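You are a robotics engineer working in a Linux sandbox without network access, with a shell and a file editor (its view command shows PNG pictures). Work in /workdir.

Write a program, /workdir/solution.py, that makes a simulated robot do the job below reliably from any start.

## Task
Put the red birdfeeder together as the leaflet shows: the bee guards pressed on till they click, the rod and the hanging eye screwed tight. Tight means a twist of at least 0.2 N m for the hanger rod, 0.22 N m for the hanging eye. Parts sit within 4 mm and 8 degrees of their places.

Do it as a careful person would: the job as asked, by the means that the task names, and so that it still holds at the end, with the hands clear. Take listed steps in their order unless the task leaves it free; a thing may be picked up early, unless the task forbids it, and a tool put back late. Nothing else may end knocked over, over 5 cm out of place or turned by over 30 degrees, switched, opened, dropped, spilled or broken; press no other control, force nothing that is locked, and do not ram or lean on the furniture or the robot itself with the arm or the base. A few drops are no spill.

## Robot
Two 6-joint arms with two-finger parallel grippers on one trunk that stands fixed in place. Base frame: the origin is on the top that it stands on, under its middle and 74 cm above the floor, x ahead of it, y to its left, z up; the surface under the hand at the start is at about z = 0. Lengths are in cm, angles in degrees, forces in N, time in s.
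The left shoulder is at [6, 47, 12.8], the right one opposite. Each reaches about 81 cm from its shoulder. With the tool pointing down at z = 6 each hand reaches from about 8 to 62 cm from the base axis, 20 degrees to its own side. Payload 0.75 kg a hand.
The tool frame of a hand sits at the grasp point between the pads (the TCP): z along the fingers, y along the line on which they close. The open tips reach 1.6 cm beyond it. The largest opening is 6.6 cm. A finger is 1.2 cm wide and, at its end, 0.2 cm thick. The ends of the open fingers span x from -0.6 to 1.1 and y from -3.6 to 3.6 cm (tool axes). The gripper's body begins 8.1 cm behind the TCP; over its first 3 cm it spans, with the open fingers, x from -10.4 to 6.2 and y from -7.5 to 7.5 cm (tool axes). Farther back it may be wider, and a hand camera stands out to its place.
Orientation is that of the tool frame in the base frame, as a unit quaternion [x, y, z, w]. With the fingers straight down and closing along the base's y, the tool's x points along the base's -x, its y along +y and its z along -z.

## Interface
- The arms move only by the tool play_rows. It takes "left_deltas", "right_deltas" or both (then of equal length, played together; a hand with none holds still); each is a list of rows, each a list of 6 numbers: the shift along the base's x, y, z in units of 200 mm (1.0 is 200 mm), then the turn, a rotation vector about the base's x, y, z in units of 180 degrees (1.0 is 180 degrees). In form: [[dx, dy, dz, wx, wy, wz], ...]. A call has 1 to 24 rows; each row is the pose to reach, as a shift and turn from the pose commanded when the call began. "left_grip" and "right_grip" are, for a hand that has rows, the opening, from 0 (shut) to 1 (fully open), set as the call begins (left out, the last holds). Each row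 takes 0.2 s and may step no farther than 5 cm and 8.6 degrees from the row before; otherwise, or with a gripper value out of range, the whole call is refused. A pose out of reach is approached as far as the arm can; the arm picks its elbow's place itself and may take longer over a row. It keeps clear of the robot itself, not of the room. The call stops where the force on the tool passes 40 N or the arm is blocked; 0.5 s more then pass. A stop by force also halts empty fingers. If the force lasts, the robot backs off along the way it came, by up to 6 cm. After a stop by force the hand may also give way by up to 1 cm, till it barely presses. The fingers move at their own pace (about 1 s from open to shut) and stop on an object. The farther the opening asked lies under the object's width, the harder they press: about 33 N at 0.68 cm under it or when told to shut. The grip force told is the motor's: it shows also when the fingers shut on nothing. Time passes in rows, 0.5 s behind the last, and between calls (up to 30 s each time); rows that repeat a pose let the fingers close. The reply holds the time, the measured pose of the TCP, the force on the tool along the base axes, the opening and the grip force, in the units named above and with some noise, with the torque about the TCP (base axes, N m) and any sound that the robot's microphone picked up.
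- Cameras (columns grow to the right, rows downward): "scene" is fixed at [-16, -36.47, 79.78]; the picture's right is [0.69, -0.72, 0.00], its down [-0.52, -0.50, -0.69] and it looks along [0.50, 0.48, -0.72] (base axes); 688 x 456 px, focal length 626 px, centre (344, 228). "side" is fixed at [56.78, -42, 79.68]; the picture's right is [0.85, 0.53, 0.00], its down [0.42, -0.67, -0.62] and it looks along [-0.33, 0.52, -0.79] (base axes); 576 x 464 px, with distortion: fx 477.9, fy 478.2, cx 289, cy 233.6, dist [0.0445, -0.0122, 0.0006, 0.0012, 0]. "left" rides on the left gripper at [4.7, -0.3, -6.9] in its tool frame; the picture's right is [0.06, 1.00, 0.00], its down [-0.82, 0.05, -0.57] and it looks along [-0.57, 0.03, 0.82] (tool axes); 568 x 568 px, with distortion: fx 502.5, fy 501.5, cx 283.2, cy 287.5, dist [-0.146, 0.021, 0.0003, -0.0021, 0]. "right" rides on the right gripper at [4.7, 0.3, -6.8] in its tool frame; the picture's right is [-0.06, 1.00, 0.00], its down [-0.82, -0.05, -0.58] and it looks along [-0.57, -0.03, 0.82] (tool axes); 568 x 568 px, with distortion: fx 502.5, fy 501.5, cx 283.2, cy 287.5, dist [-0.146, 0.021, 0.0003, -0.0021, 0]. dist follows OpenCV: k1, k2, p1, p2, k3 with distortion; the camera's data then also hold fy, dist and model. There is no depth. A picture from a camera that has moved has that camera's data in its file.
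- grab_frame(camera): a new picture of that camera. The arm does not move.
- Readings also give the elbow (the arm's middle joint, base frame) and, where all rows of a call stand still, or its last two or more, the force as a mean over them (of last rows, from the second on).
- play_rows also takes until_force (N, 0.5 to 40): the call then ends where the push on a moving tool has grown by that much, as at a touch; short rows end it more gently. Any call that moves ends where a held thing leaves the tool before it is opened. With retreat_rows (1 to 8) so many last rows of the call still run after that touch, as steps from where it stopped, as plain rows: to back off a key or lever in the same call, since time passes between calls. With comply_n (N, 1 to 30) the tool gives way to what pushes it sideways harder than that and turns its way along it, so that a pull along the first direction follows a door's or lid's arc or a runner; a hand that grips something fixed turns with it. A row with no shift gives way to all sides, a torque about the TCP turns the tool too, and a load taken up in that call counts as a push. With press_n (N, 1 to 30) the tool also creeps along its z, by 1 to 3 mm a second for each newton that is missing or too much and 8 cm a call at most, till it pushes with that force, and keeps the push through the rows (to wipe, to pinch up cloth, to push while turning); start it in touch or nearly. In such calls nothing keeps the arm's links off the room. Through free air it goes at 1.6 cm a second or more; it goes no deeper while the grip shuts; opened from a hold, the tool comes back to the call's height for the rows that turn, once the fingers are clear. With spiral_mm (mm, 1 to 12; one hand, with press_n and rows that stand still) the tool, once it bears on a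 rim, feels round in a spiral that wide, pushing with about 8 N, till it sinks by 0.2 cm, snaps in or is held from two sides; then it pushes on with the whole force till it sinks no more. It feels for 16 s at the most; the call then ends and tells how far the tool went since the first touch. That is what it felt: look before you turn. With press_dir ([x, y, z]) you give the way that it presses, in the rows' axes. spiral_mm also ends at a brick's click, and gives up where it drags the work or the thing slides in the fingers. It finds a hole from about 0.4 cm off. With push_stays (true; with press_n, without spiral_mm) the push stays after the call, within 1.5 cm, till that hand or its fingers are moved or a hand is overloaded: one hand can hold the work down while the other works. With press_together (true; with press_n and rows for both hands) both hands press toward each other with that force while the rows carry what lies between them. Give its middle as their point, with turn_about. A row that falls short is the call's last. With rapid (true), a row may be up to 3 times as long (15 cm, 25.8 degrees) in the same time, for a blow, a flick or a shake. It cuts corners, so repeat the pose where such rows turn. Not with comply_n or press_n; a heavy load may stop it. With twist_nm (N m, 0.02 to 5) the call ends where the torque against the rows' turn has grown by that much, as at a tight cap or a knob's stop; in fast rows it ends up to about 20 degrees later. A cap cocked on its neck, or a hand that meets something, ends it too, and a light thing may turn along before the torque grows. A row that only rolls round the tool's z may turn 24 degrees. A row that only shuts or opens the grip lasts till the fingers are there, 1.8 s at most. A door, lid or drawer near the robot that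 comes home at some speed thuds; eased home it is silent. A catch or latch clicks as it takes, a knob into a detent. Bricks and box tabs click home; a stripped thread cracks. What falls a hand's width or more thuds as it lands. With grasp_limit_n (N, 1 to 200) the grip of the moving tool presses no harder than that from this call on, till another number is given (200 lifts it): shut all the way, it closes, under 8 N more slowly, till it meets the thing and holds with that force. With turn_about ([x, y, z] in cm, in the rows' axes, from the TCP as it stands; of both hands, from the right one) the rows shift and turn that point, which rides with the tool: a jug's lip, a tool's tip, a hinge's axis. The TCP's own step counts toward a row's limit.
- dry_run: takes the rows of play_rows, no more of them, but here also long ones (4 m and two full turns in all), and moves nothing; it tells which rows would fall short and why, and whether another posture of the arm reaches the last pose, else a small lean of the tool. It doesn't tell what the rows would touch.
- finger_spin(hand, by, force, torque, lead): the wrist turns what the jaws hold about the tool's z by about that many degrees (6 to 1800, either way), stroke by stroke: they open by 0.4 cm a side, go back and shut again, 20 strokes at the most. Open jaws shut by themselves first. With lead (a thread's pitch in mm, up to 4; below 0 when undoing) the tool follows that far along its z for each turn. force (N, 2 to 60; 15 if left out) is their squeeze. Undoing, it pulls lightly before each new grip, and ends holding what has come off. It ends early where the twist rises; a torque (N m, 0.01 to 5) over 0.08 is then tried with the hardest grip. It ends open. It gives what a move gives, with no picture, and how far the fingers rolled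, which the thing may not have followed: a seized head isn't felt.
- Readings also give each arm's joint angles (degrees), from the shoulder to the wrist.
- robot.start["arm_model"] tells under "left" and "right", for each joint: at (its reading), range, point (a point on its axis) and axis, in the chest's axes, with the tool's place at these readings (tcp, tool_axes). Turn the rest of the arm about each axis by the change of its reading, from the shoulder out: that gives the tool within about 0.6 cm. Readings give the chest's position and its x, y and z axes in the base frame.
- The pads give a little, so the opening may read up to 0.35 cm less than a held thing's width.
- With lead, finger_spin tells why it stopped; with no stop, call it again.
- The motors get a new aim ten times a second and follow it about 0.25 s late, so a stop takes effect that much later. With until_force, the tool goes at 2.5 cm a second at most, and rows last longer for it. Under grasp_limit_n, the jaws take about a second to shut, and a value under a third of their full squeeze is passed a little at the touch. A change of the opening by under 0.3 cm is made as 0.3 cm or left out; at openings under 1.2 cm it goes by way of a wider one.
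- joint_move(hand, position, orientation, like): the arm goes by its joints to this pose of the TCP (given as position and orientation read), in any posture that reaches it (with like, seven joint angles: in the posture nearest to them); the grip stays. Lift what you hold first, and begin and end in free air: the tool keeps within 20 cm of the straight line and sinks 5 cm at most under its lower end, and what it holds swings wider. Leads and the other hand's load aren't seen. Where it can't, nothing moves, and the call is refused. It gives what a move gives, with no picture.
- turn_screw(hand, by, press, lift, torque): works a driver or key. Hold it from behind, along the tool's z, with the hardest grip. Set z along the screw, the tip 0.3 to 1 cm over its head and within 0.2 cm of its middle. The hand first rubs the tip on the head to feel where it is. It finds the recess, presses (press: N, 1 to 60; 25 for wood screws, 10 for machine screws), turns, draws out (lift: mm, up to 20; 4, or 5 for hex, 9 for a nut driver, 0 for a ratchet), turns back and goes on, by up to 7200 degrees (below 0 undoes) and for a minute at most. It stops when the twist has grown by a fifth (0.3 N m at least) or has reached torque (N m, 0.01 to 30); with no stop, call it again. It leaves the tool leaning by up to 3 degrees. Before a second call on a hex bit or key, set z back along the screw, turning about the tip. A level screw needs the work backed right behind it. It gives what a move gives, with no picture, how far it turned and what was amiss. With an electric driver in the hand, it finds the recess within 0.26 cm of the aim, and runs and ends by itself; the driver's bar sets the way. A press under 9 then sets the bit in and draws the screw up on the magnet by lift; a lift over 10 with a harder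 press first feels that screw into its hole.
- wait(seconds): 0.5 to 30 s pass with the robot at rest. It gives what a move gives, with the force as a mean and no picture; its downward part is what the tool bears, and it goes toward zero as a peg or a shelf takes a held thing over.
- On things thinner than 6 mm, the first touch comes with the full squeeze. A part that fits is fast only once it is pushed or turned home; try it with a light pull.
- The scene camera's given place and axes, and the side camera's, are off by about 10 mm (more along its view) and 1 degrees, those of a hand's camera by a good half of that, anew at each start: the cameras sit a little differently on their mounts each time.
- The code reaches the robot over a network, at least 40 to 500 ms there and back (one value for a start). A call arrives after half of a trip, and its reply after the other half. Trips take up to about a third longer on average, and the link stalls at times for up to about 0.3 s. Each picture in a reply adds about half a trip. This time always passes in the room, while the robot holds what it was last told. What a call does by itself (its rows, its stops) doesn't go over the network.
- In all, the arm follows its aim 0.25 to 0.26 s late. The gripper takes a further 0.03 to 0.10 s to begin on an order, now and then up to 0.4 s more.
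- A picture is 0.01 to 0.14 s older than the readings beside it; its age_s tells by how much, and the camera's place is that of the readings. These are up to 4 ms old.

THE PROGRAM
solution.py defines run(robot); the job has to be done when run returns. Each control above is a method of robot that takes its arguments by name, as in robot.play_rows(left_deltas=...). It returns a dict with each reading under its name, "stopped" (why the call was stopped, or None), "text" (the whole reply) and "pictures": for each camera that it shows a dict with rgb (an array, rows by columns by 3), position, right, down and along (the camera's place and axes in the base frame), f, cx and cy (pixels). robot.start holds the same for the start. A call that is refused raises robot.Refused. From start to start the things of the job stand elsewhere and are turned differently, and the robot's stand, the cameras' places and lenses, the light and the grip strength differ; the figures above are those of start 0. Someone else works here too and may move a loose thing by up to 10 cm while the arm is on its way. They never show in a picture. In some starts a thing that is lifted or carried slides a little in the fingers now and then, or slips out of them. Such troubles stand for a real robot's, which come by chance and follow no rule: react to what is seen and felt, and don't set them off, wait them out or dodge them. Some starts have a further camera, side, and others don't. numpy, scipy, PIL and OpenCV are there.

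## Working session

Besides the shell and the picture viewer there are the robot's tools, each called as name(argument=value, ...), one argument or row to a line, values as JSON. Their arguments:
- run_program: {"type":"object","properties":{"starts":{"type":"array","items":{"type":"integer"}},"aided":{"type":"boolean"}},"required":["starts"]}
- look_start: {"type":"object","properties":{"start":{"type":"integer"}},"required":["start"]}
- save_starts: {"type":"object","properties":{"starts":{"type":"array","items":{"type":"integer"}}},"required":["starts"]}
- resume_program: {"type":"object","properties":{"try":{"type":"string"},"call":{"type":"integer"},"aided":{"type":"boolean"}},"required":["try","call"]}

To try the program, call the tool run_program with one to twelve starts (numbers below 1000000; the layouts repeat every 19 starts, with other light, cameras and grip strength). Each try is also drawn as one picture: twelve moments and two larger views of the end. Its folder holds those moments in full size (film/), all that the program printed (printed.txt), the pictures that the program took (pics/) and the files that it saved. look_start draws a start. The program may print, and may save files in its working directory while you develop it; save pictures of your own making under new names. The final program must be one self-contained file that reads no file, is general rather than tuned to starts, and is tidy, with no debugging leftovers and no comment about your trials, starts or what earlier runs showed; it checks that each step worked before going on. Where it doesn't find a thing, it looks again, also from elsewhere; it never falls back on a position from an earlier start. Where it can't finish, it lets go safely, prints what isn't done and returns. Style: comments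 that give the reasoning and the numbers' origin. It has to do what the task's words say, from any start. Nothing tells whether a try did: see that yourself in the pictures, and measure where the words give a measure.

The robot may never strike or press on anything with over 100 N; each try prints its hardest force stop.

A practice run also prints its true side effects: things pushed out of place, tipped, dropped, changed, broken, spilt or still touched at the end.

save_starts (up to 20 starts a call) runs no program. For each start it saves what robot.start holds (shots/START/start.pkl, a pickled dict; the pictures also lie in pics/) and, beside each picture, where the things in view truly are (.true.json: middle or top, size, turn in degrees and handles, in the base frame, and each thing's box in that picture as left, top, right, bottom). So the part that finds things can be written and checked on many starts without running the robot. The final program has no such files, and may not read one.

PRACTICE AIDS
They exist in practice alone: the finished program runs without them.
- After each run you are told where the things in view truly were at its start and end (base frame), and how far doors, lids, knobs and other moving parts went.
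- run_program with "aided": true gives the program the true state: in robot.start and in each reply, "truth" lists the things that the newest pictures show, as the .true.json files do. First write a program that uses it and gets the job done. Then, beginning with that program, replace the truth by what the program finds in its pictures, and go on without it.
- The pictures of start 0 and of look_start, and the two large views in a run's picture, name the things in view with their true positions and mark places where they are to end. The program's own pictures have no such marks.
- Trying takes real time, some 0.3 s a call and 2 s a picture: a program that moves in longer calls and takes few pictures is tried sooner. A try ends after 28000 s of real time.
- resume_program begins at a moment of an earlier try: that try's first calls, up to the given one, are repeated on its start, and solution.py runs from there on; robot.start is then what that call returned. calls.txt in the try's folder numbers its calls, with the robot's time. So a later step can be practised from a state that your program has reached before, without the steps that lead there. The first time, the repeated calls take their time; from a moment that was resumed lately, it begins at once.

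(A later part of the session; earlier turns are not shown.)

```bash
cd /workdir; grep -v "travel<\|< survey" runs/016_start19/log.txt | cut -c1-230 | head -120
```

```text
STEP 0 g call 0 clock 0
> survey 0
CAL [29 41]
CAL [29 39]
> search 37 dish [10. -6.  0.]
> search 37 cover [10. -6.  0.]
> search 37 flower [10. -6.  0.]
> search 37 bee guard [10. -6.  0.]
> search 37 rod [10. -6.  0.]
> search 37 moat [10. -6.  0.]
> search 37 eye [10. -6.  0.]
STEP 1 place_dish call 37 clock 61.0
> inspect 37 left
  MEAS 40 inspect<place_dish post  guess [28.04 19.91  6.85] -> [ 0.07 -0.01]  body:0.95 probe:3.33 T[28.1 19.8  0. ] y-5 t0
< inspect (None, '')
STEP 2 fit_cover call 40 clock 83.1
> pick 40 left cover[34.93 43.81  0.  ] lean0
  MEAS 43 pick<fetch cover  guess [34.93 43.81  0.  ] -> [ 0.06 -0.02]  hole:0.63,0.98 probe:1.78 T[35.  43.7  0. ] y90 t0
  44 88 l approach<pick [35.57 43.91  4.34] tl [ 1.7 -0.3] y0 F [1.4 0.6 1. ] Tz-0.03 w5.10  
  45 89 l sink<approach [35.4  43.84  3.74] tl [ 1.1 -0.2] y0 F [ 0.  -0.2  1.2] Tz-0.01 w5.10  
  46 90 l sink<pick [35.13 43.9   3.26] tl [-0.2  0.2] y0 F [-0.6  0.8  0.6] Tz-0.06 w5.10  
  47 91 l grip<pick [35.1  43.85  3.25] tl [-0.3  0.1] y0 F [-1.9  0.3  2.9] Tz-0.02 w2.90  
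  MEAS 48 pick<fetch cover held guess [34.98 43.79  0.  ] -> [0.04 0.07]  held:0.72 T[35.  43.7  0. ] y91 t0
  49 92 l lift<pick [35.28 43.8   5.4 ] tl [-0.  0.] y0 F [ 0.3 -0.1 -2.6] Tz0.02 w2.90 foot [35.17 43.82  2.14] T[35.1 43.7  2.1] y91 t0 
> sight 49 left [28.11 19.89  0.  ] lean0
  MEAS 51 sight<mount cover held guess [18.12 30.31  7.96] -> [-0.03  0.02]  held:0.67 T[18.1 30.3  7.9] y45 t0
  MEAS 51 sight<mount post  guess [28.11 19.89  6.85] -> [-0.05  0.04]  body:0.58 probe:3.33 T[28.1 19.8  0. ] y-5 t0
> insert 51 left [28.11 19.89  6.85] lean0
  52 97 l approach<insert [28.22 19.71 11.06] tl [ 1.  -0.9] y-45 F [-3.1  2.2 -1.9] Tz0.01 w2.90 foot [28.21 19.75  7.79] T[28.1 19.7  7.6] y46 t2 
  53 98 l sink<approach [28.24 19.63 10.74] tl [ 0.6 -0.9] y-45 F [-1.7  1.1 -0.1] Tz0.04 w2.90 foot [28.21 19.67  7.47] T[28.1 19.6  7.3] y46 t1 
  54 99 l aim<approach [28.29 19.83 10.68] tl [ 0.5 -0.4] y-45 F [-0.9  2.  -1.9] Tz0.07 w2.90 foot [28.25 19.9   7.41] T[28.2 19.9  7.3] y46 t1 
  55 100 l aim<approach [28.31 19.82 10.7 ] tl [ 0.4 -0.3] y-45 F [-2.3  0.9 -0.9] Tz-0.01 w2.90 foot [28.27 19.9   7.43] T[28.2 19.8  7.4] y46 t1 
  56 101 l aim<approach [28.26 19.68 10.7 ] tl [ 0.1 -0.8] y-45 F [-0.8  1.1 -1.3] Tz0.05 w2.90 foot [28.21 19.73  7.43] T[28.1 19.7  7.3] y46 t1 
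  57 102 l aim<approach [28.22 19.81 10.7 ] tl [ 0.1 -0.3] y-45 F [-0.8  1.4 -0.6] Tz0.01 w2.90 foot [28.16 19.89  7.43] T[28.1 19.8  7.4] y46 t1 
  58 102 l aim<approach [28.3  19.71 10.71] tl [ 0.4 -0.6] y-45 F [-0.2  0.4 -1.3] Tz-0.08 w2.90 foot [28.26 19.77  7.44] T[28.2 19.7  7.3] y46 t1 
  59 104 l sink<insert [28.18 19.62  9.29] tl [-1.3  0.8] y-45 F [-0.9  0.6 -1.8] Tz0.00 w2.90 foot [28.04 19.76  6.03] T[28.  19.7  5.8] y46 t1 
  60 106 l insert<mount [28.09 20.09  5.81] tl [-0.3  0.7] y-45 F [ 2.8 -2.3  2.6] Tz-0.04 w2.90 foot [28.01 20.22  2.54] T[27.9 20.1  2.6] y46 t0 {'until_force': 10} stopped in row 8 (left hand): the force on the tool changed by 
  61 107 l sink<insert [28.05 20.12  5.81] tl [-0.5  0.8] y-45 F [ 1.2 -0.5  2.2] Tz0.03 w2.90 foot [27.96 20.27  2.54] T[27.9 20.2  2.6] y45 t0 
< insert True
  62 108 l grip<release [27.96 20.14  5.8 ] tl [-0.6  1. ] y-45 F [ 1.3 -0.1  0.6] Tz-0.01 w5.10 foot [27.87 20.3   2.53] T[27.9 20.2  2.6] y45 t0 
  63 110 l release<fit_cover [28.1  20.05 11.12] tl [-0.4  0.6] y-45 F [-0.3 -0.5 -1.8] Tz0.04 w5.10  
> inspect 63 left
  MEAS 65 inspect<fit_cover stud  guess [28.11 19.89  6.85] -> [-0.28  0.35]  body:0.69 probe:3.33 T[27.9 20.1  0. ] y-5 t0
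< inspect (array([0, 0, 0, 0, 0]), [('pegs', array([0.  , 0.  , 0.  , 0.17, 0.  ], dtype=float32), array([0., 0., 0., 0., 0.], dtype=float32), array([0.23, 0.2 , 0.34, 0.59, 0.33], dtype=float32))])
STEP 3 fit_on_peg call 65 clock 111.7
> pick 65 right flower[ 53.62 -11.59   0.  ] lean-24
  MEAS 69 pick<fetch flower  guess [ 53.62 -11.59   0.  ] -> [-0.1   0.01]  hole:0.78,0.95 probe:1.11 T[ 53.5 -11.8   0. ] y-121 t0
  70 122 r approach<pick [ 53.23 -11.12   3.  ] tl [23.3 -5.6] y164 F [-2.1 -2.1  1. ] Tz-0.02 w5.50  
  71 123 r sink<approach [ 53.32 -10.99   2.82] tl [23.6 -5. ] y164 F [0.9 0.9 2.4] Tz0.02 w5.50  
  72 124 r aim<approach [ 52.82 -11.4    2.31] tl [22.1 -6.4] y164 F [-0.6 -0.5  0.7] Tz0.03 w5.50  
  73 125 r sink<pick [ 52.8  -11.4    2.29] tl [22.  -6.4] y164 F [0.8 0.2 0.6] Tz0.00 w5.50  
  74 126 r grip<pick [ 52.63 -11.54   1.86] tl [21.4 -6.9] y164 F [-3.2 -2.9  0.8] Tz-0.01 w3.20  
  MEAS 75 pick<fetch flower held guess [ 53.52 -11.58   0.  ] -> [-0.11 -0.32]  held:0.61 T[ 53.4 -12.1   0. ] y-122 t0
  76 127 r lift<pick [ 52.44 -11.74   3.28] tl [21.2 -7.2] y164 F [ 0.6 -0.1 -1.9] Tz-0.04 w3.20 foot [ 53.31 -11.93   1.4 ] T[ 53.2 -12.3   1.4] y-122 t1 
> sight 76 right [25.64 15.75  0.  ] lean-24
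  MEAS 78 sight<mount flower held guess [22.86 13.68  8.57] -> [ 0.02 -0.  ]  held:0.68 T[22.9 13.5  8.6] y-61 t1
  MEAS 78 sight<mount peg  guess [25.64 15.75  5.4 ] -> [-0.02  0.09]  hole:0.56,0.95 probe:1000.00 T[27.9 20.1  0. ] y-5 t0
> insert 78 right [25.62 15.84  5.4 ] lean-24
  79 133 r approach<insert [25.35 15.33  8.28] tl [16.7 17.5] y-135 F [-2.8 -8.  -1.5] Tz0.02 w3.20 foot [25.95 16.08  6.44] T[26.  15.8  6.4] y-61 t2 
  80 134 r sink<approach [25.31 15.32  7.8 ] tl [16.5 17.1] y-135 F [-1.8 -7.7 -2. ] Tz-0.04 w3.20 foot [25.9  16.06  5.95] T[26.  15.8  6. ] y-61 t2 
  81 135 r aim<approach [25.09 15.4   7.63] tl [15.8 17.3] y-135 F [1.4 3.4 0.9] Tz-0.03 w3.20 foot [25.66 16.14  5.78] T[25.7 15.9  5.8] y-60 t2 
  82 136 r aim<approach [25.05 15.11  7.55] tl [15.7 16.4] y-135 F [-0.2  1.5  1.2] Tz0.03 w3.20 foot [25.61 15.83  5.68] T[25.7 15.5  5.7] y-61 t1 
  83 137 r aim<approach [25.05 15.1   7.54] tl [15.7 16.4] y-135 F [1.1 0.5 0.4] Tz-0.01 w3.20 foot [25.61 15.82  5.67] T[25.7 15.5  5.7] y-61 t1 
  84 137 r aim<approach [25.06 15.16  7.37] tl [15.6 16.5] y-135 F [0.1 4.2 0.7] Tz-0.03 w3.20 foot [25.61 15.88  5.5 ] T[25.7 15.6  5.6] y-61 t1 
  85 138 r sink<insert [25.08 15.09  7.12] tl [15.7 16.2] y-135 F [-1.3 -7.4  1.3] Tz0.05 w3.20 foot [25.64 15.8   5.24] T[25.7 15.5  5.3] y-61 t1 
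< insert False
  86 140 r lift<mount [25.03 14.59  9.21] tl [15.7 15. ] y-135 F [-0.5 -2.1 -1.8] Tz-0.04 w3.20 foot [25.59 15.26  7.32] T[25.7 15.   7.4] y-61 t1 
> sight 86 right [25.64 15.75  0.  ] lean-24
  MEAS 88 sight<mount flower held guess [23.06 13.91  7.89] -> [ 0.03 -0.  ]  held:0.67 T[23.1 13.8  7.9] y-60 t1
  MEAS 88 sight<mount peg  guess [25.64 15.75  5.4 ] -> [ 0.02 -0.04]  hole:0.55,0.94 probe:1000.00 T[27.9 20.1  0. ] y-5 t0
> insert 88 right [25.66 15.7   5.4 ] lean-24
  89 142 r approach<insert [25.4  14.99  8.76] tl [17.  17.7] y-136 F [-1.6 -7.9 -0.4] Tz-0.01 w3.20 foot [26.01 15.75  6.92] T[26.1 15.4  6.9] y-61 t3 
  90 144 r sink<approach [25.4  15.06  7.83] tl [16.8 17.1] y-135 F [-0.9 -3.  -0.3] Tz0.01 w3.20 foot [26.01 15.8   5.99] T[26.1 15.5  6. ] y-61 t2 
  91 144 r aim<approach [25.21 15.13  7.72] tl [16.2 17.2] y-136 F [1.3 4.  1.3] Tz-0.03 w3.20 foot [25.79 15.87  5.86] T[25.8 15.6  5.9] y-61 t2 
  92 145 r aim<approach [24.97 14.89  7.61] tl [15.5 16.6] y-136 F [-1.4 -8.2 -0.5] Tz-0.02 w3.20 foot [25.52 15.62  5.74] T[25.6 15.3  5.8] y-61 t2 
  93 146 r aim<approach [25.22 15.08  7.78] tl [16.3 16.9] y-135 F [-0.5 -3.3 -0.6] Tz-0.03 w3.20 foot [25.8  15.82  5.92] T[25.9 15.5  6. ] y-61 t2 
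  94 147 r aim<approach [25.03 15.12  7.69] tl [15.6 17. ] y-136 F [-1.1 -1.9  0.4] Tz-0.02 w3.20 foot [25.59 15.86  5.83] T[25.7 15.6  5.9] y-61 t2 
  95 148 r aim<approach [25.03 15.11  7.67] tl [15.6 17. ] y-136 F [ 0.6 -2.3  0.2] Tz-0.02 w3.20 foot [25.59 15.85  5.81] T[25.7 15.5  5.8] y-61 t2 
  96 149 r sink<insert [25.17 14.89  7.17] tl [16.  16.2] y-135 F [-2.9 -5.2  2.5] Tz-0.04 w3.20 foot [25.74 15.6   5.31] T[25.8 15.3  5.4] y-61 t1 
< insert False
  97 150 r lift<mount [25.07 14.63  9.03] tl [15.6 15.5] y-135 F [-2.6 -6.5 -0.1] Tz-0.03 w3.20 foot [25.63 15.31  7.15] T[25.7 15.   7.2] y-61 t1 
> sight 97 right [25.64 15.75  0.  ] lean-24
  MEAS 99 sight<mount flower held guess [23.25 14.07  7.54] -> [0.03 0.01]  held:0.64 T[23.3 14.   7.6] y-60 t1
  MEAS 99 sight<mount peg  guess [25.64 15.75  5.4 ] -> [ 0.08 -0.14]  hole:0.56,0.93 probe:1000.00 T[27.9 20.1  0. ] y-5 t0
> insert 99 right [25.72 15.61  5.4 ] lean-24
  100 153 r approach<insert [25.47 14.84  8.93] tl [17.1 17.5] y-136 F [-2.1 -7.  -1.3] Tz-0.03 w3.20 foot [26.09 15.59  7.1 ] T[26.1 15.3  7.1] y-61 t3 
  101 154 r sink<approach [25.43 14.93  8.31] tl [16.9 17.1] y-136 F [ 0.  -1.9  0.1] Tz-0.02 w3.20 foot [26.04 15.67  6.46] T[26.1 15.4  6.5] y-61 t2 
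  102 155 r aim<approach [25.23 14.97  7.98] tl [16.3 17.1] y-136 F [-0.9 -5.3 -0.9] Tz0.04 w3.20 foot [25.81 15.71  6.13] T[25.9 15.4  6.1] y-61 t2 
  103 156 r aim<approach [25.23 15.02  7.98] tl [16.3 17.2] y-136 F [-0.1  1.8  1. ] Tz0.00 w3.20 foot [25.82 15.76  6.12] T[25.9 15.5  6.1] y-61 t2 
  104 156 r aim<approach [25.04 14.89  7.72] tl [15.6 16.6] y-136 F [-1.5 -8.9 -0.9] Tz-0.02 w3.20 foot [25.61 15.62  5.85] T[25.7 15.3  5.9] y-62 t2 
  105 157 r aim<approach [25.14 15.08  7.77] tl [15.9 17.1] y-136 F [-0.2  1.6  0.7] Tz-0.04 w3.20 foot [25.71 15.82  5.91] T[25.8 15.5  6. ] y-61 t2 
  106 158 r aim<approach [25.29 14.93  7.67] tl [16.3 16.6] y-136 F [1.5 3.6 0.9] Tz-0.04 w3.20 foot [25.87 15.66  5.81] T[25.9 15.4  5.9] y-61 t2 
  107 159 r sink<insert [25.26 14.82  7.27] tl [16.3 16.3] y-135 F [-1.2 -4.8  3.5] Tz0.06 w3.20 foot [25.84 15.54  5.4 ] T[25.9 15.2  5.5] y-61 t1 
< insert False
  108 161 r lift<mount [25.08 14.58  9.07] tl [15.8 15.2] y-135 F [-2.  -7.4 -0.8] Tz0.01 w3.20 foot [25.65 15.26  7.18] T[25.7 15.   7.3] y-61 t1 
PRINT 108 Trouble: the flower doesn't go on.
> recover 108
  109 162 r grip<recover [25.08 14.58  9.07] tl [15.8 15.2] y-135 F [-0.7 -5.1 -0.3] Tz0.02 w3.20 foot [25.65 15.26  7.18] T[25.7 15.   7.3] y-61 t1 
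  110 162 r recover<persist [25.03 14.33  9.91] tl [15.6 14.9] y-135 F [ 0.8  2.7 -0.7] Tz-0.02 w3.20 foot [25.59 14.99  8.02] T[25.7 14.7  8.1] y-61 t1 
> put 111 right [26.  6.  0.] lean-24
  114 173 r approach<put [26.81  5.53  2.98] tl [-15.7  17.3] y-45 F [ 3.9  6.  -0.9] Tz0.01 w3.20 foot [26.12  6.15  1.12] T[26.1  6.   1.2] y29 t1 
  115 174 r sink<approach [26.81  5.5   2.9 ] tl [-15.7  17.4] y-45 F [-0.1  0.8  0.4] Tz0.02 w3.20 foot [26.12  6.12  1.04] T[26.1  5.9  1.1] y29 t2 
  116 175 r sink<put [26.68  5.32  1.8 ] tl [-16.4  16.6] y-45 F [-1.2 -2.   4.4] Tz0.02 w3.20 foot [25.96  5.91 -0.05] T[26.   5.7  0. ] y29 t1 
  117 177 r grip<release [26.65  5.27  1.58] tl [-16.5  16.4] y-45 F [-0.4 -1.3  0.8] Tz-0.06 w5.40 foot [25.93  5.86 -0.28] T[26.   5.7  0. ] y29 t0 
  118 178 r release<put [28.27  3.77  5.86] tl [-16.5  15.9] y-45 F [-0.7  0.1 -2.1] Tz0.00 w5.40  
> inspect 118 left
  MEAS 121 inspect<fit_on_peg stud  guess [27.83 20.24  6.85] -> [ 0.01 -0.17]  body:0.67 probe:3.33 T[27.9 20.1  0. ] y-5 t0
< inspect (array([0, 0, 0, 0, 0]), [('pegs', array([0.  , 0.  , 0.  , 0.05, 0.  ], dtype=float32), array([0., 0., 0., 0., 0.], dtype=float32), array([0.18, 0.36, 0.42, 0.36, 0.19], dtype=float32))])
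> pick 121 right flower[ 40.23 -12.36   0.  ] lean-24
  MEAS 125 pick<fetch flower  guess [ 40.23 -12.36   0.  ] -> [-0.05  0.02]  hole:0.76,0.92 probe:1.11 T[ 40.1 -12.5   0. ] y-47 t0
  126 194 r approach<pick [ 40.1  -11.55   2.95] tl [ 12.4 -19.8] y119 F [ 3.   3.4 -1.2] Tz0.01 w5.50  
  127 195 r sink<approach [ 40.03 -11.67   2.51] tl [ 12.4 -20.1] y120 F [-0.3 -1.2  0.2] Tz0.01 w5.50  
  128 196 r aim<approach [ 39.88 -11.6    2.35] tl [ 11.9 -19.9] y120 F [0.6 0.  0.9] Tz-0.04 w5.50  
  129 196 r sink<pick [ 39.8  -11.67   2.02] tl [ 11.5 -20.2] y120 F [-1.2 -1.2  1.7] Tz0.02 w5.50  
  130 198 r grip<pick [ 39.73 -11.77   1.75] tl [ 11.2 -20.5] y120 F [-2.3 -3.   0.3] Tz-0.03 w3.33  
  MEAS 131 pick<fetch flower held guess [ 40.18 -12.34   0.  ] -> [-0.15 -0.11]  held:0.54 T[ 40.  -12.6   0. ] y-48 t0
  132 199 r lift<pick [ 39.84 -11.66   3.69] tl [ 11.4 -20.2] y120 F [-0.3  0.  -1.3] Tz-0.01 w3.33 foot [ 40.24 -12.23   1.9 ] T[ 40.1 -12.5   1.9] y-48 t0 
> sight 132 right [25.65 15.58  0.  ] lean-24
  MEAS 134 sight<mount flower held guess [23.14 13.38  8.43] -> [0.01 0.  ]  held:0.58 T[23.2 13.3  8.5] y58 t0
  MEAS 134 sight<mount peg  guess [25.65 15.58  5.4 ] -> [0.05 0.03]  hole:0.56,0.93 probe:1000.00 T[27.9 20.1  0. ] y-5 t0
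```

```bash
cd /workdir && cat > dev/show.sh <<'E'
#!/bin/bash
# show.sh RUN FROM TO : compact log lines by call number
awk -v a=$2 -v b=$3 '{ if ($1 ~ /^[0-9]+$/) n=$1; if (n>=a && n<=b) print }' /workdir/runs/$1/log.txt | grep -v "< survey" | sed -e 's/  */ /g; s/\[ /[/g; s/ \]/]/g; s/array(//g; s/, dtype=float32)//g; s/<[a-z_]* / /' | cut -c1-${4:-210}
E
chmod +x dev/show.sh; dev/show.sh 016_start19 134 175 | grep -v "pick\|travel"; dev/show.sh 016_start25 38 142 | grep -v "travel\|grip\|release\|lift"
```

```text
 135 204 r approach [25.62 15.23 8.23] tl [16.7 17.4] y-136 F [-2.9 -8.1 -0.9] Tz-0.04 w3.33 foot [26.06 15.81 6.46] T[26.1 15.5 6.4] y57 t2 
 136 205 r sink [25.61 15.33 8.03] tl [16.7 17.4] y-136 F [-1.5 -4.2 -0.4] Tz-0.03 w3.33 foot [26.06 15.91 6.26] T[26.1 15.6 6.3] y57 t2 
 137 206 r aim [25.41 15.11 7.42] tl [16.2 16.7] y-136 F [0.8 3.9 1.7] Tz0.03 w3.33 foot [25.84 15.66 5.64] T[25.9 15.4 5.7] y57 t1 
 138 207 r aim [25.24 15.07 7.33] tl [15.7 16.5] y-136 F [0.8 0.7 -0.1] Tz0.03 w3.33 foot [25.65 15.62 5.54] T[25.7 15.3 5.6] y57 t2 
 139 208 r aim [25.21 15.04 7.28] tl [15.5 16.4] y-136 F [-0.9 -5.2 -0.6] Tz-0.03 w3.33 foot [25.61 15.59 5.49] T[25.7 15.3 5.5] y57 t2 
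 140 209 r aim [25.35 15.04 7.34] tl [15.9 16.5] y-136 F [-0.9 -2.6 0.3] Tz-0.02 w3.33 foot [25.77 15.59 5.55] T[25.8 15.3 5.6] y57 t1 
 141 210 r aim [25.39 15.07 7.35] tl [16. 16.5] y-136 F [0.4 1. -0.1] Tz0.02 w3.33 foot [25.81 15.62 5.57] T[25.8 15.3 5.6] y57 t1 
 142 211 r sink [25.26 15.18 6.84] tl [15.6 16.4] y-136 F [0.5 1.7 1.7] Tz0.01 w3.33 foot [25.67 15.72 5.05] T[25.7 15.4 5.1] y57 t2 
 143 212 r insert [25.1 15.04 5.5] tl [16.7 16.3] y-134 F [2. 6.1 4.5] Tz0.02 w3.33 foot [25.54 15.58 3.72] T[25.6 15.3 3.8] y58 t0 {'until_force': 10}
 144 213 r sink [25.11 15.04 5.5] tl [16.8 16.5] y-135 F [-1. -6.2 5.] Tz0.02 w3.33 foot [25.56 15.59 3.72] T[25.6 15.3 3.8] y58 t0 
 insert True
 145 214 r grip [25.28 14.86 5.28] tl [17. 15.9] y-135 F [-0.2 -5.9 4.8] Tz0.09 w5.50 foot [25.73 15.38 3.5] T[25.2 15.6 3.8] y54 t0 
 146 215 r release [23.26 13.7 8.92] tl [15.9 15.7] y-134 F [2.1 8.6 1.2] Tz0.06 w5.53 
> inspect 146 left
 MEAS 150 inspect stud guess [27.84 20.07 6.85] -> [-0.23 -0.17] body:0.79 probe:3.33 T[27.7 19.9 0.] y-5 t0
 inspect ([0, 0, 0, 1, 0]), [('pegs', [0., 0., 0., 1., 0.], [0., 0., 0., 0., 0.], [0.23, 0.21, 0.33, 0.62, 0.35])])
STEP 4 fit_on_peg call 150 clock 225.4
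 154 231 l approach [46.64 -2.82 3.21] tl [16.9 -17.2] y-45 F [-3.6 4.6 0.1] Tz0.01 w5.50 
 155 232 l sink [46.71 -2.81 2.73] tl [16.8 -16.9] y-45 F [-4. 3.5 0.] Tz0.02 w5.50 
 156 233 l sink [46.67 -2.78 2.27] tl [16.5 -16.7] y-45 F [-2. 3.4 0.6] Tz0.03 w5.50 
 157 234 l grip [46.78 -2.74 2.28] tl [16.7 -16.6] y-45 F [-3. 3.5 0.8] Tz-0.04 w3.30 
 159 236 l lift [46.6 -2.6 3.27] tl [15.9 -16.] y-45 F [0.4 -0.2 -2.1] Tz0.02 w3.30 foot [46.67 -2.62 0.97] T[46.6 -2.8 0.9] y-18 t1 
> sight 159 left [32.14 22.01 0.] lean24
 MEAS 161 sight flower held guess [32.21 22.2 8.46] -> [-0.02 0.01] held:0.44 T[32.2 22.1 8.5] y-19 t1
 MEAS 161 sight peg guess [32.14 22.01 5.4] -> [0.11 -0.08] hole:0.62,0.86 probe:1000.00 T[27.7 19.9 0.] y-5 t0
> insert 161 left [32.26 21.93 5.4] lean24
 162 240 l approach [32.26 21.95 9.17] tl [17.9 -17.7] y-45 F [0.9 0.8 1.8] Tz0.01 w3.30 foot [32.42 21.86 6.87] T[32.3 21.7 6.8] y-19 t2 
 163 242 l sink [32.2 21.99 8.19] tl [17.2 -16.8] y-45 F [0.2 0.1 0.7] Tz-0.04 w3.30 foot [32.32 21.93 5.89] T[32.3 21.8 5.9] y-19 t1 
 164 243 l aim [32.08 21.92 8.04] tl [16.9 -16.9] y-45 F [-0.4 -0.6 1.] Tz0.01 w3.30 foot [32.19 21.86 5.74] T[32.1 21.7 5.8] y-18 t1 
 165 243 l aim [32.15 21.92 8.05] tl [17.2 -16.9] y-45 F [1.3 0.3 1.1] Tz0.02 w3.30 foot [32.27 21.85 5.75] T[32.2 21.7 5.8] y-19 t1 
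 166 244 l aim [32.14 21.93 8.04] tl [17.1 -16.9] y-45 F [0.1 0.2 0.8] Tz0.06 w3.30 foot [32.26 21.87 5.74] T[32.2 21.7 5.8] y-19 t1 
 167 245 l aim [32.25 21.98 8.04] tl [17.4 -16.7] y-46 F [0.3 -0.7 1.1] Tz0.03 w3.30 foot [32.39 21.93 5.74] T[32.3 21.8 5.8] y-19 t1 
 168 246 l aim [32.15 22.01 7.99] tl [17.1 -16.6] y-45 F [0.1 0.9 0.5] Tz-0.01 w3.30 foot [32.28 21.96 5.69] T[32.2 21.9 5.7] y-19 t1 
 169 247 l sink [32.06 22.13 6.81] tl [16.1 -15.5] y-45 F [0.7 0.8 0.1] Tz0.02 w3.30 foot [32.14 22.13 4.51] T[32.1 22. 4.5] y-19 t2 
 170 248 l insert [32.44 21.84 6.05] tl [16.5 -16.6] y-45 F [0.2 1. 2.4] Tz0.03 w3.30 foot [32.55 21.79 3.75] T[32.5 21.7 3.8] y-19 t1 {'until_force': 10}
 171 249 l sink [32.5 21.8 6.04] tl [16.8 -16.7] y-45 F [-1.9 1.1 7.6] Tz0.04 w3.30 foot [32.61 21.75 3.74] T[32.6 21.6 3.8] y-19 t0 
 insert True
 172 251 l grip [32.51 21.78 6.02] tl [16.8 -16.9] y-45 F [-0.7 1. 0.5] Tz-0.05 w5.50 foot [32.63 21.72 3.72] T[32.5 21.6 3.8] y-19 t0 
 173 252 l release [30.96 23.4 10.54] tl [16.6 -16.6] y-45 F [-0.4 0.4 -1.6] Tz0.02 w5.50 
> inspect 173 left
 MEAS 175 inspect stud guess [27.61 19.9 6.85] -> [0.09 -0.01] body:0.64 probe:3.33 T[27.8 19.8 0.] y-6 t0
 inspect ([1, 0, 0, 1, 0]), [('pegs', [1., 0., 0., 1., 0.], [0., 0., 0., 0., 0.], [0.28, 0.38, 0.4 , 0.55, 0.32])])
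PRINT 175 The feeder is put together.
END 175 255.1
 MEAS 41 pick dish guess [37.99 0.24 0.] -> [-0.1 -0.14] body:0.29 probe:1.19 T[38.1 -0.2 0.] y177 t0
 42 92 l approach [37.57 -0.2 5.39] tl [0.2 -0.4] y-135 F [4.3 -6. -0.2] Tz0.00 w3.40 
 43 93 l sink [37.51 -0.13 5.37] tl [0.2 -0.2] y-135 F [1.1 -0.3 -1.2] Tz-0.05 w3.40 
 44 94 l aim [37.62 -0.14 5.6] tl [0.4 -0.3] y-135 F [-0.8 1.3 -0.8] Tz-0.04 w3.40 
 45 95 l sink [37.67 -0.2 5.44] tl [0.6 -0.3] y-135 F [-2.3 2.7 0.4] Tz-0.01 w3.40 
 MEAS 47 pick dish held guess [37.89 0.1 0.] -> None body:0.00 T[38.1 -0.2 0.] y177 t0
> put 48 left [35. 7. 0.] lean0
 50 103 l approach [35.31 6.7 6.45] tl [0.8 -1.3] y-60 F [2. -3.4 -1.7] Tz-0.03 w1.08 foot [35.23 6.71 1.14] T[35.2 6.7 0.7] y-107 t2 
 51 104 l sink [35.29 6.78 6.28] tl [0.7 -1.1] y-60 F [-0.5 0.8 -0.4] Tz-0.04 w1.08 foot [35.2 6.81 0.97] T[35.2 6.8 0.5] y-107 t2 
 52 105 l sink [35.21 7.09 5.33] tl [0.3 -0.2] y-60 F [-1.1 1.1 2.3] Tz-0.06 w1.08 foot [35.08 7.2 0.02] T[35.1 7.1 0.] y-107 t0 
> inspect 54 left
 MEAS 56 inspect post guess [35.08 7.2 6.85] -> [-0.14 0.36] body:0.60 probe:3.33 T[35.1 7.1 0.] y-107 t0
 inspect (None, '')
STEP 2 fit_cover call 56 clock 110.0
> pick 56 left cover[16.72 23.31 0.] lean0
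 MEAS 59 pick cover guess [16.72 23.31 0.] -> [-0.04 0.04] hole:0.59,0.95 probe:1.91 T[16.9 23. 0.] y-18 t0
 60 116 l approach [17.06 22.47 4.44] tl [0.9 -2.] y-60 F [-0.5 -0.8 1.] Tz0.05 w5.09 
 61 117 l sink [16.97 22.65 3.82] tl [0.4 -1.1] y-60 F [-0.7 -0.1 1.9] Tz0.03 w5.09 
 62 118 l aim [16.9 22.94 3.68] tl [-0. -0.2] y-60 F [-1.2 0.1 1.2] Tz0.06 w5.09 
 63 119 l sink [16.93 23.19 3.35] tl [0. 0.6] y-60 F [-1. -1.1 1.2] Tz0.02 w5.09 
 MEAS 65 pick cover held guess [16.68 23.35 0.] -> [0.07 0.05] held:0.74 T[17. 23. 0.] y-17 t0
> sight 66 left [34.94 7.57 0.] lean0
 MEAS 68 sight cover held guess [27.66 20.41 7.79] -> [0. 0.02] held:0.75 T[27.9 20. 7.8] y-17 t0
 MEAS 68 sight post guess [34.94 7.57 6.85] -> [-0.03 0.06] body:0.56 probe:3.28 T[35.1 7.1 0.] y-107 t0
> insert 68 left [34.94 7.57 6.85] lean0
 69 127 l approach [35.15 7.58 11.15] tl [0.5 -1.4] y-60 F [-2.7 3.8 -0.5] Tz-0.05 w2.83 foot [35.15 7.51 7.82] T[35.2 7.3 7.3] y-17 t3 
 70 128 l sink [35.16 7.54 10.68] tl [0.4 -0.9] y-60 F [-2.1 2.8 -1.] Tz-0.04 w2.83 foot [35.15 7.49 7.35] T[35.3 7.2 7.] y-17 t2 
 71 129 l aim [35.12 7.51 10.68] tl [0.3 -1.] y-60 F [-1.3 1.1 -1.4] Tz-0.04 w2.83 foot [35.1 7.46 7.35] T[35.2 7.2 7.] y-17 t2 
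 72 130 l aim [34.94 7.53 10.68] tl [-0.3 -0.9] y-60 F [-2.3 2.6 -1.8] Tz0.02 w2.83 foot [34.89 7.49 7.34] T[35. 7.2 7.] y-17 t2 
 73 131 l aim [35.05 7.55 10.62] tl [-0.1 -0.6] y-60 F [-2.5 4.3 -2.2] Tz-0.01 w2.83 foot [35.01 7.52 7.29] T[35.1 7.2 7.] y-17 t2 
 74 132 l aim [35.02 7.52 10.57] tl [-0.3 -0.7] y-60 F [-2.3 3.9 -1.8] Tz-0.07 w2.83 foot [34.97 7.49 7.24] T[35.1 7.2 7.] y-17 t2 
 75 134 l sink [34.96 7.52 9.42] tl [-1.1 0.6] y-60 F [-1.6 4.1 -1.] Tz-0.03 w2.83 foot [34.86 7.56 6.09] T[35. 7.2 5.9] y-17 t1 
 76 136 l insert [35.05 7.58 5.94] tl [0.1 -0.2] y-60 F [-1.4 0.9 5.8] Tz0.03 w2.83 foot [35.03 7.58 2.6] T[35.1 7.3 2.6] y-17 t0 {'until_force': 10}
 77 137 l sink [35.05 7.58 5.94] tl [0.1 -0.2] y-60 F [-1.8 2. 12.6] Tz-0.04 w2.83 foot [35.03 7.58 2.6] T[35.1 7.3 2.6] y-17 t0 
 insert True
> inspect 79 left
 MEAS 81 inspect stud guess [34.94 7.57 6.85] -> [-0.11 -0.03] body:0.70 probe:3.33 T[35. 7.2 0.] y-107 t0
 inspect ([0, 0, 0, 0, 0]), [('pegs', [0., 0., 0., 0., 0.], [0., 0., 0., 0., 0.], [0.34, 0.29, 0.35, 0.36, 0.4])])
STEP 3 fit_on_peg call 81 clock 141.6
> pick 81 right flower[48.28 -24.75 0.] lean8
 MEAS 85 pick flower guess [48.28 -24.75 0.] -> [0.08 -0.] hole:0.63,0.96 probe:1.11 T[48.3 -25.3 0.] y59 t0
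 86 151 r approach [48.69 -24.59 3.26] tl [8.3 4.4] y30 F [1.3 0. 1.] Tz0.01 w5.49 
 87 152 r sink [48.57 -24.68 2.51] tl [7.7 4.] y30 F [0. 0.3 1.7] Tz-0.03 w5.49 
 88 153 r sink [48.46 -24.75 1.94] tl [7.1 3.8] y30 F [-1.2 -0.4 1.5] Tz-0.02 w5.49 
 MEAS 90 pick flower held guess [48.36 -24.75 0.] -> [-0. -0.02] held:0.77 T[48.3 -25.3 0.] y60 t0
> sight 91 right [33.37 2.76 0.] lean8
 MEAS 93 sight flower held guess [33.97 3.7 7.55] -> [0.01 0.] held:0.77 T[34.1 3.3 7.6] y90 t1
 MEAS 93 sight peg guess [33.37 2.76 5.4] -> [0.03 0.11] hole:0.62,0.90 probe:999.88 T[35. 7.2 0.] y-107 t0
> insert 93 right [33.39 2.87 5.4] lean8
 94 162 r approach [33.83 3.17 8.47] tl [4.9 8.] y60 F [3.5 6.8 1.1] Tz0.03 w3.25 foot [33.91 3.27 6.54] T[33.9 2.8 6.5] y89 t2 
 95 163 r sink [33.69 3.02 8.12] tl [4.6 7.7] y60 F [1.8 2.6 1.8] Tz0.08 w3.25 foot [33.77 3.12 6.19] T[33.7 2.7 6.2] y89 t1 
 96 164 r aim [33.39 2.85 8.01] tl [3.9 7.3] y60 F [0.4 1. 0.1] Tz0.01 w3.25 foot [33.44 2.93 6.08] T[33.4 2.5 6.1] y89 t1 
 97 166 r sink [33.3 2.77 6.6] tl [3.2 6.] y60 F [0.2 -1.6 0.7] Tz-0.01 w3.25 foot [33.33 2.81 4.67] T[33.3 2.4 4.7] y89 t1 
 98 167 r insert [33.37 2.95 5.67] tl [4. 7.1] y60 F [1.9 3.7 4.8] Tz-0.05 w3.25 foot [33.43 3.03 3.74] T[33.4 2.6 3.8] y90 t0 {'until_force': 10}
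 99 168 r sink [33.37 2.97 5.67] tl [4.3 7.1] y60 F [-0.5 -0.9 8.9] Tz0.02 w3.25 foot [33.43 3.04 3.74] T[33.4 2.6 3.8] y90 t0 
 insert True
> inspect 101 left
 MEAS 104 inspect stud guess [34.83 7.54 6.85] -> [-0.1 0.07] body:0.79 probe:3.33 T[34.9 7.2 0.] y-108 t0
 inspect ([0, 0, 0, 1, 0]), [('pegs', [0., 0., 0., 1., 0.], [0., 0., 0., 0., 0.], [0.39, 0.35, 0.37, 0.28, 0.34])])
STEP 4 fit_on_peg call 104 clock 177.8
> pick 104 right flower[30.91 -20.45 0.] lean16
 MEAS 108 pick flower guess [30.91 -20.45 0.] -> None hole:0.01,0.97 T[31.3 -13.3 0.] y-146 t0
PRINT 108 Trouble: the flower isn't where it was.
> recover 108
 110 188 r recover [30.08 -21.55 8.3] tl [11.1 11.] y45 F [0.7 0. -3.1] Tz0.02 w6.59 
> search 111 flower [30.91 -20.45 0.]
> inspect 113 left
 MEAS 116 inspect stud guess [34.73 7.6 6.85] -> [-0.01 -0.04] body:0.78 probe:3.33 T[34.9 7.2 0.] y-108 t0
 inspect ([0, 0, 0, 1, 0]), [('pegs', [0., 0., 0., 1., 0.], [0., 0., 0., 0., 0.], [0.38, 0.3 , 0.34, 0.33, 0.38])])
> pick 116 right flower[36.11 -14.46 0.] lean16
 MEAS 120 pick flower guess [36.11 -14.46 0.] -> [-0.03 0.01] hole:0.66,0.91 probe:1.11 T[36.1 -14.9 0.] y97 t0
 121 208 r approach [36.28 -14.51 3.52] tl [15.9 5.2] y14 F [0.5 1.1 1.3] Tz-0.08 w5.49 
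 122 209 r sink [36.2 -14.61 2.44] tl [15.5 4.4] y15 F [-1.1 -0.2 0.1] Tz-0.03 w5.49 
 123 210 r aim [36.05 -14.47 2.36] tl [15. 5.] y14 F [0.1 0. 1.3] Tz-0.03 w5.49 
 124 211 r sink [36. -14.42 2.24] tl [15. 5.] y14 F [0.2 0.1 1.7] Tz-0.02 w5.49 
 MEAS 126 pick flower held guess [36.08 -14.45 0.] -> [0.1 0.05] held:0.78 T[36.2 -14.8 0.] y96 t0
> sight 127 right [29.72 7.74 0.] lean16
 MEAS 129 sight flower held guess [29.9 7.99 7.97] -> [-0.02 0.01] held:0.62 T[30. 7.6 7.9] y142 t1
 MEAS 129 sight peg guess [29.72 7.74 5.4] -> [0.03 0.19] hole:0.59,0.90 probe:1000.00 T[34.9 7.2 0.] y-108 t0
> insert 129 right [29.75 7.93 5.4] lean16
 130 219 r approach [29.99 7.96 8.55] tl [8.2 14.5] y60 F [2.6 7.5 0.6] Tz0.04 w3.31 foot [30.11 8.12 6.31] T[30.1 7.7 6.3] y142 t2 
 131 220 r sink [29.85 7.9 8.17] tl [8.6 14.4] y60 F [1.8 3.2 0.7] Tz0.05 w3.31 foot [29.99 8.05 5.93] T[30. 7.7 5.9] y142 t2 
 132 221 r aim [29.53 7.78 8.04] tl [7.6 14.1] y60 F [-0.9 -1.5 0.1] Tz0.01 w3.31 foot [29.63 7.93 5.79] T[29.6 7.5 5.8] y142 t1 
 133 222 r aim [29.58 7.83 8.06] tl [7.9 14.2] y60 F [0.5 0.8 1.6] Tz-0.04 w3.31 foot [29.69 7.98 5.81] T[29.7 7.6 5.8] y142 t1 
 134 223 r aim [29.63 7.81 8.06] tl [8. 14.1] y60 F [-1.1 -2.4 0.] Tz0.01 w3.31 foot [29.75 7.95 5.82] T[29.7 7.6 5.8] y142 t1 
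 135 224 r sink [29.64 7.74 6.94] tl [7.8 13.1] y60 F [-1.8 -4.1 -0.8] Tz-0.01 w3.31 foot [29.75 7.85 4.69] T[29.7 7.4 4.6] y142 t2 
 136 226 r insert [29.76 8.07 6.11] tl [8.2 14.4] y60 F [0.8 1.1 2.] Tz0.00 w3.31 foot [29.88 8.23 3.87] T[29.9 7.8 3.8] y142 t1 {'until_force': 10}
 137 226 r sink [29.77 8.1 6.06] tl [8.1 14.4] y60 F [1.2 1.2 5.4] Tz-0.04 w3.31 foot [29.89 8.26 3.82] T[29.9 7.8 3.8] y142 t1 
 insert True
> inspect 139 left
 MEAS 142 inspect stud guess [34.72 7.57 6.85] -> [0.04 0.09] body:0.78 probe:3.33 T[34.9 7.3 0.] y-108 t0
 inspect ([0, 0, 1, 1, 0]), [('pegs', [0., 0., 1., 1., 0.], [0., 0., 0., 0., 0.], [0.29, 0.32, 0.41, 0.36, 0.32])])
PRINT 142 The feeder is put together.
END 142 236.6
```

```bash
cd /workdir; ls; wc -l src/*
```

```text
__pycache__
build.sh
dev
pics
runs
shots
solution.py
src
start0
   62 src/10_head.py
  290 src/20_arm.py
   73 src/30_shot.py
  212 src/40_find.py
   81 src/50_calibrate.py
  139 src/60_room.py
  221 src/70_hands.py
  333 src/80_job.py
 1411 total
```

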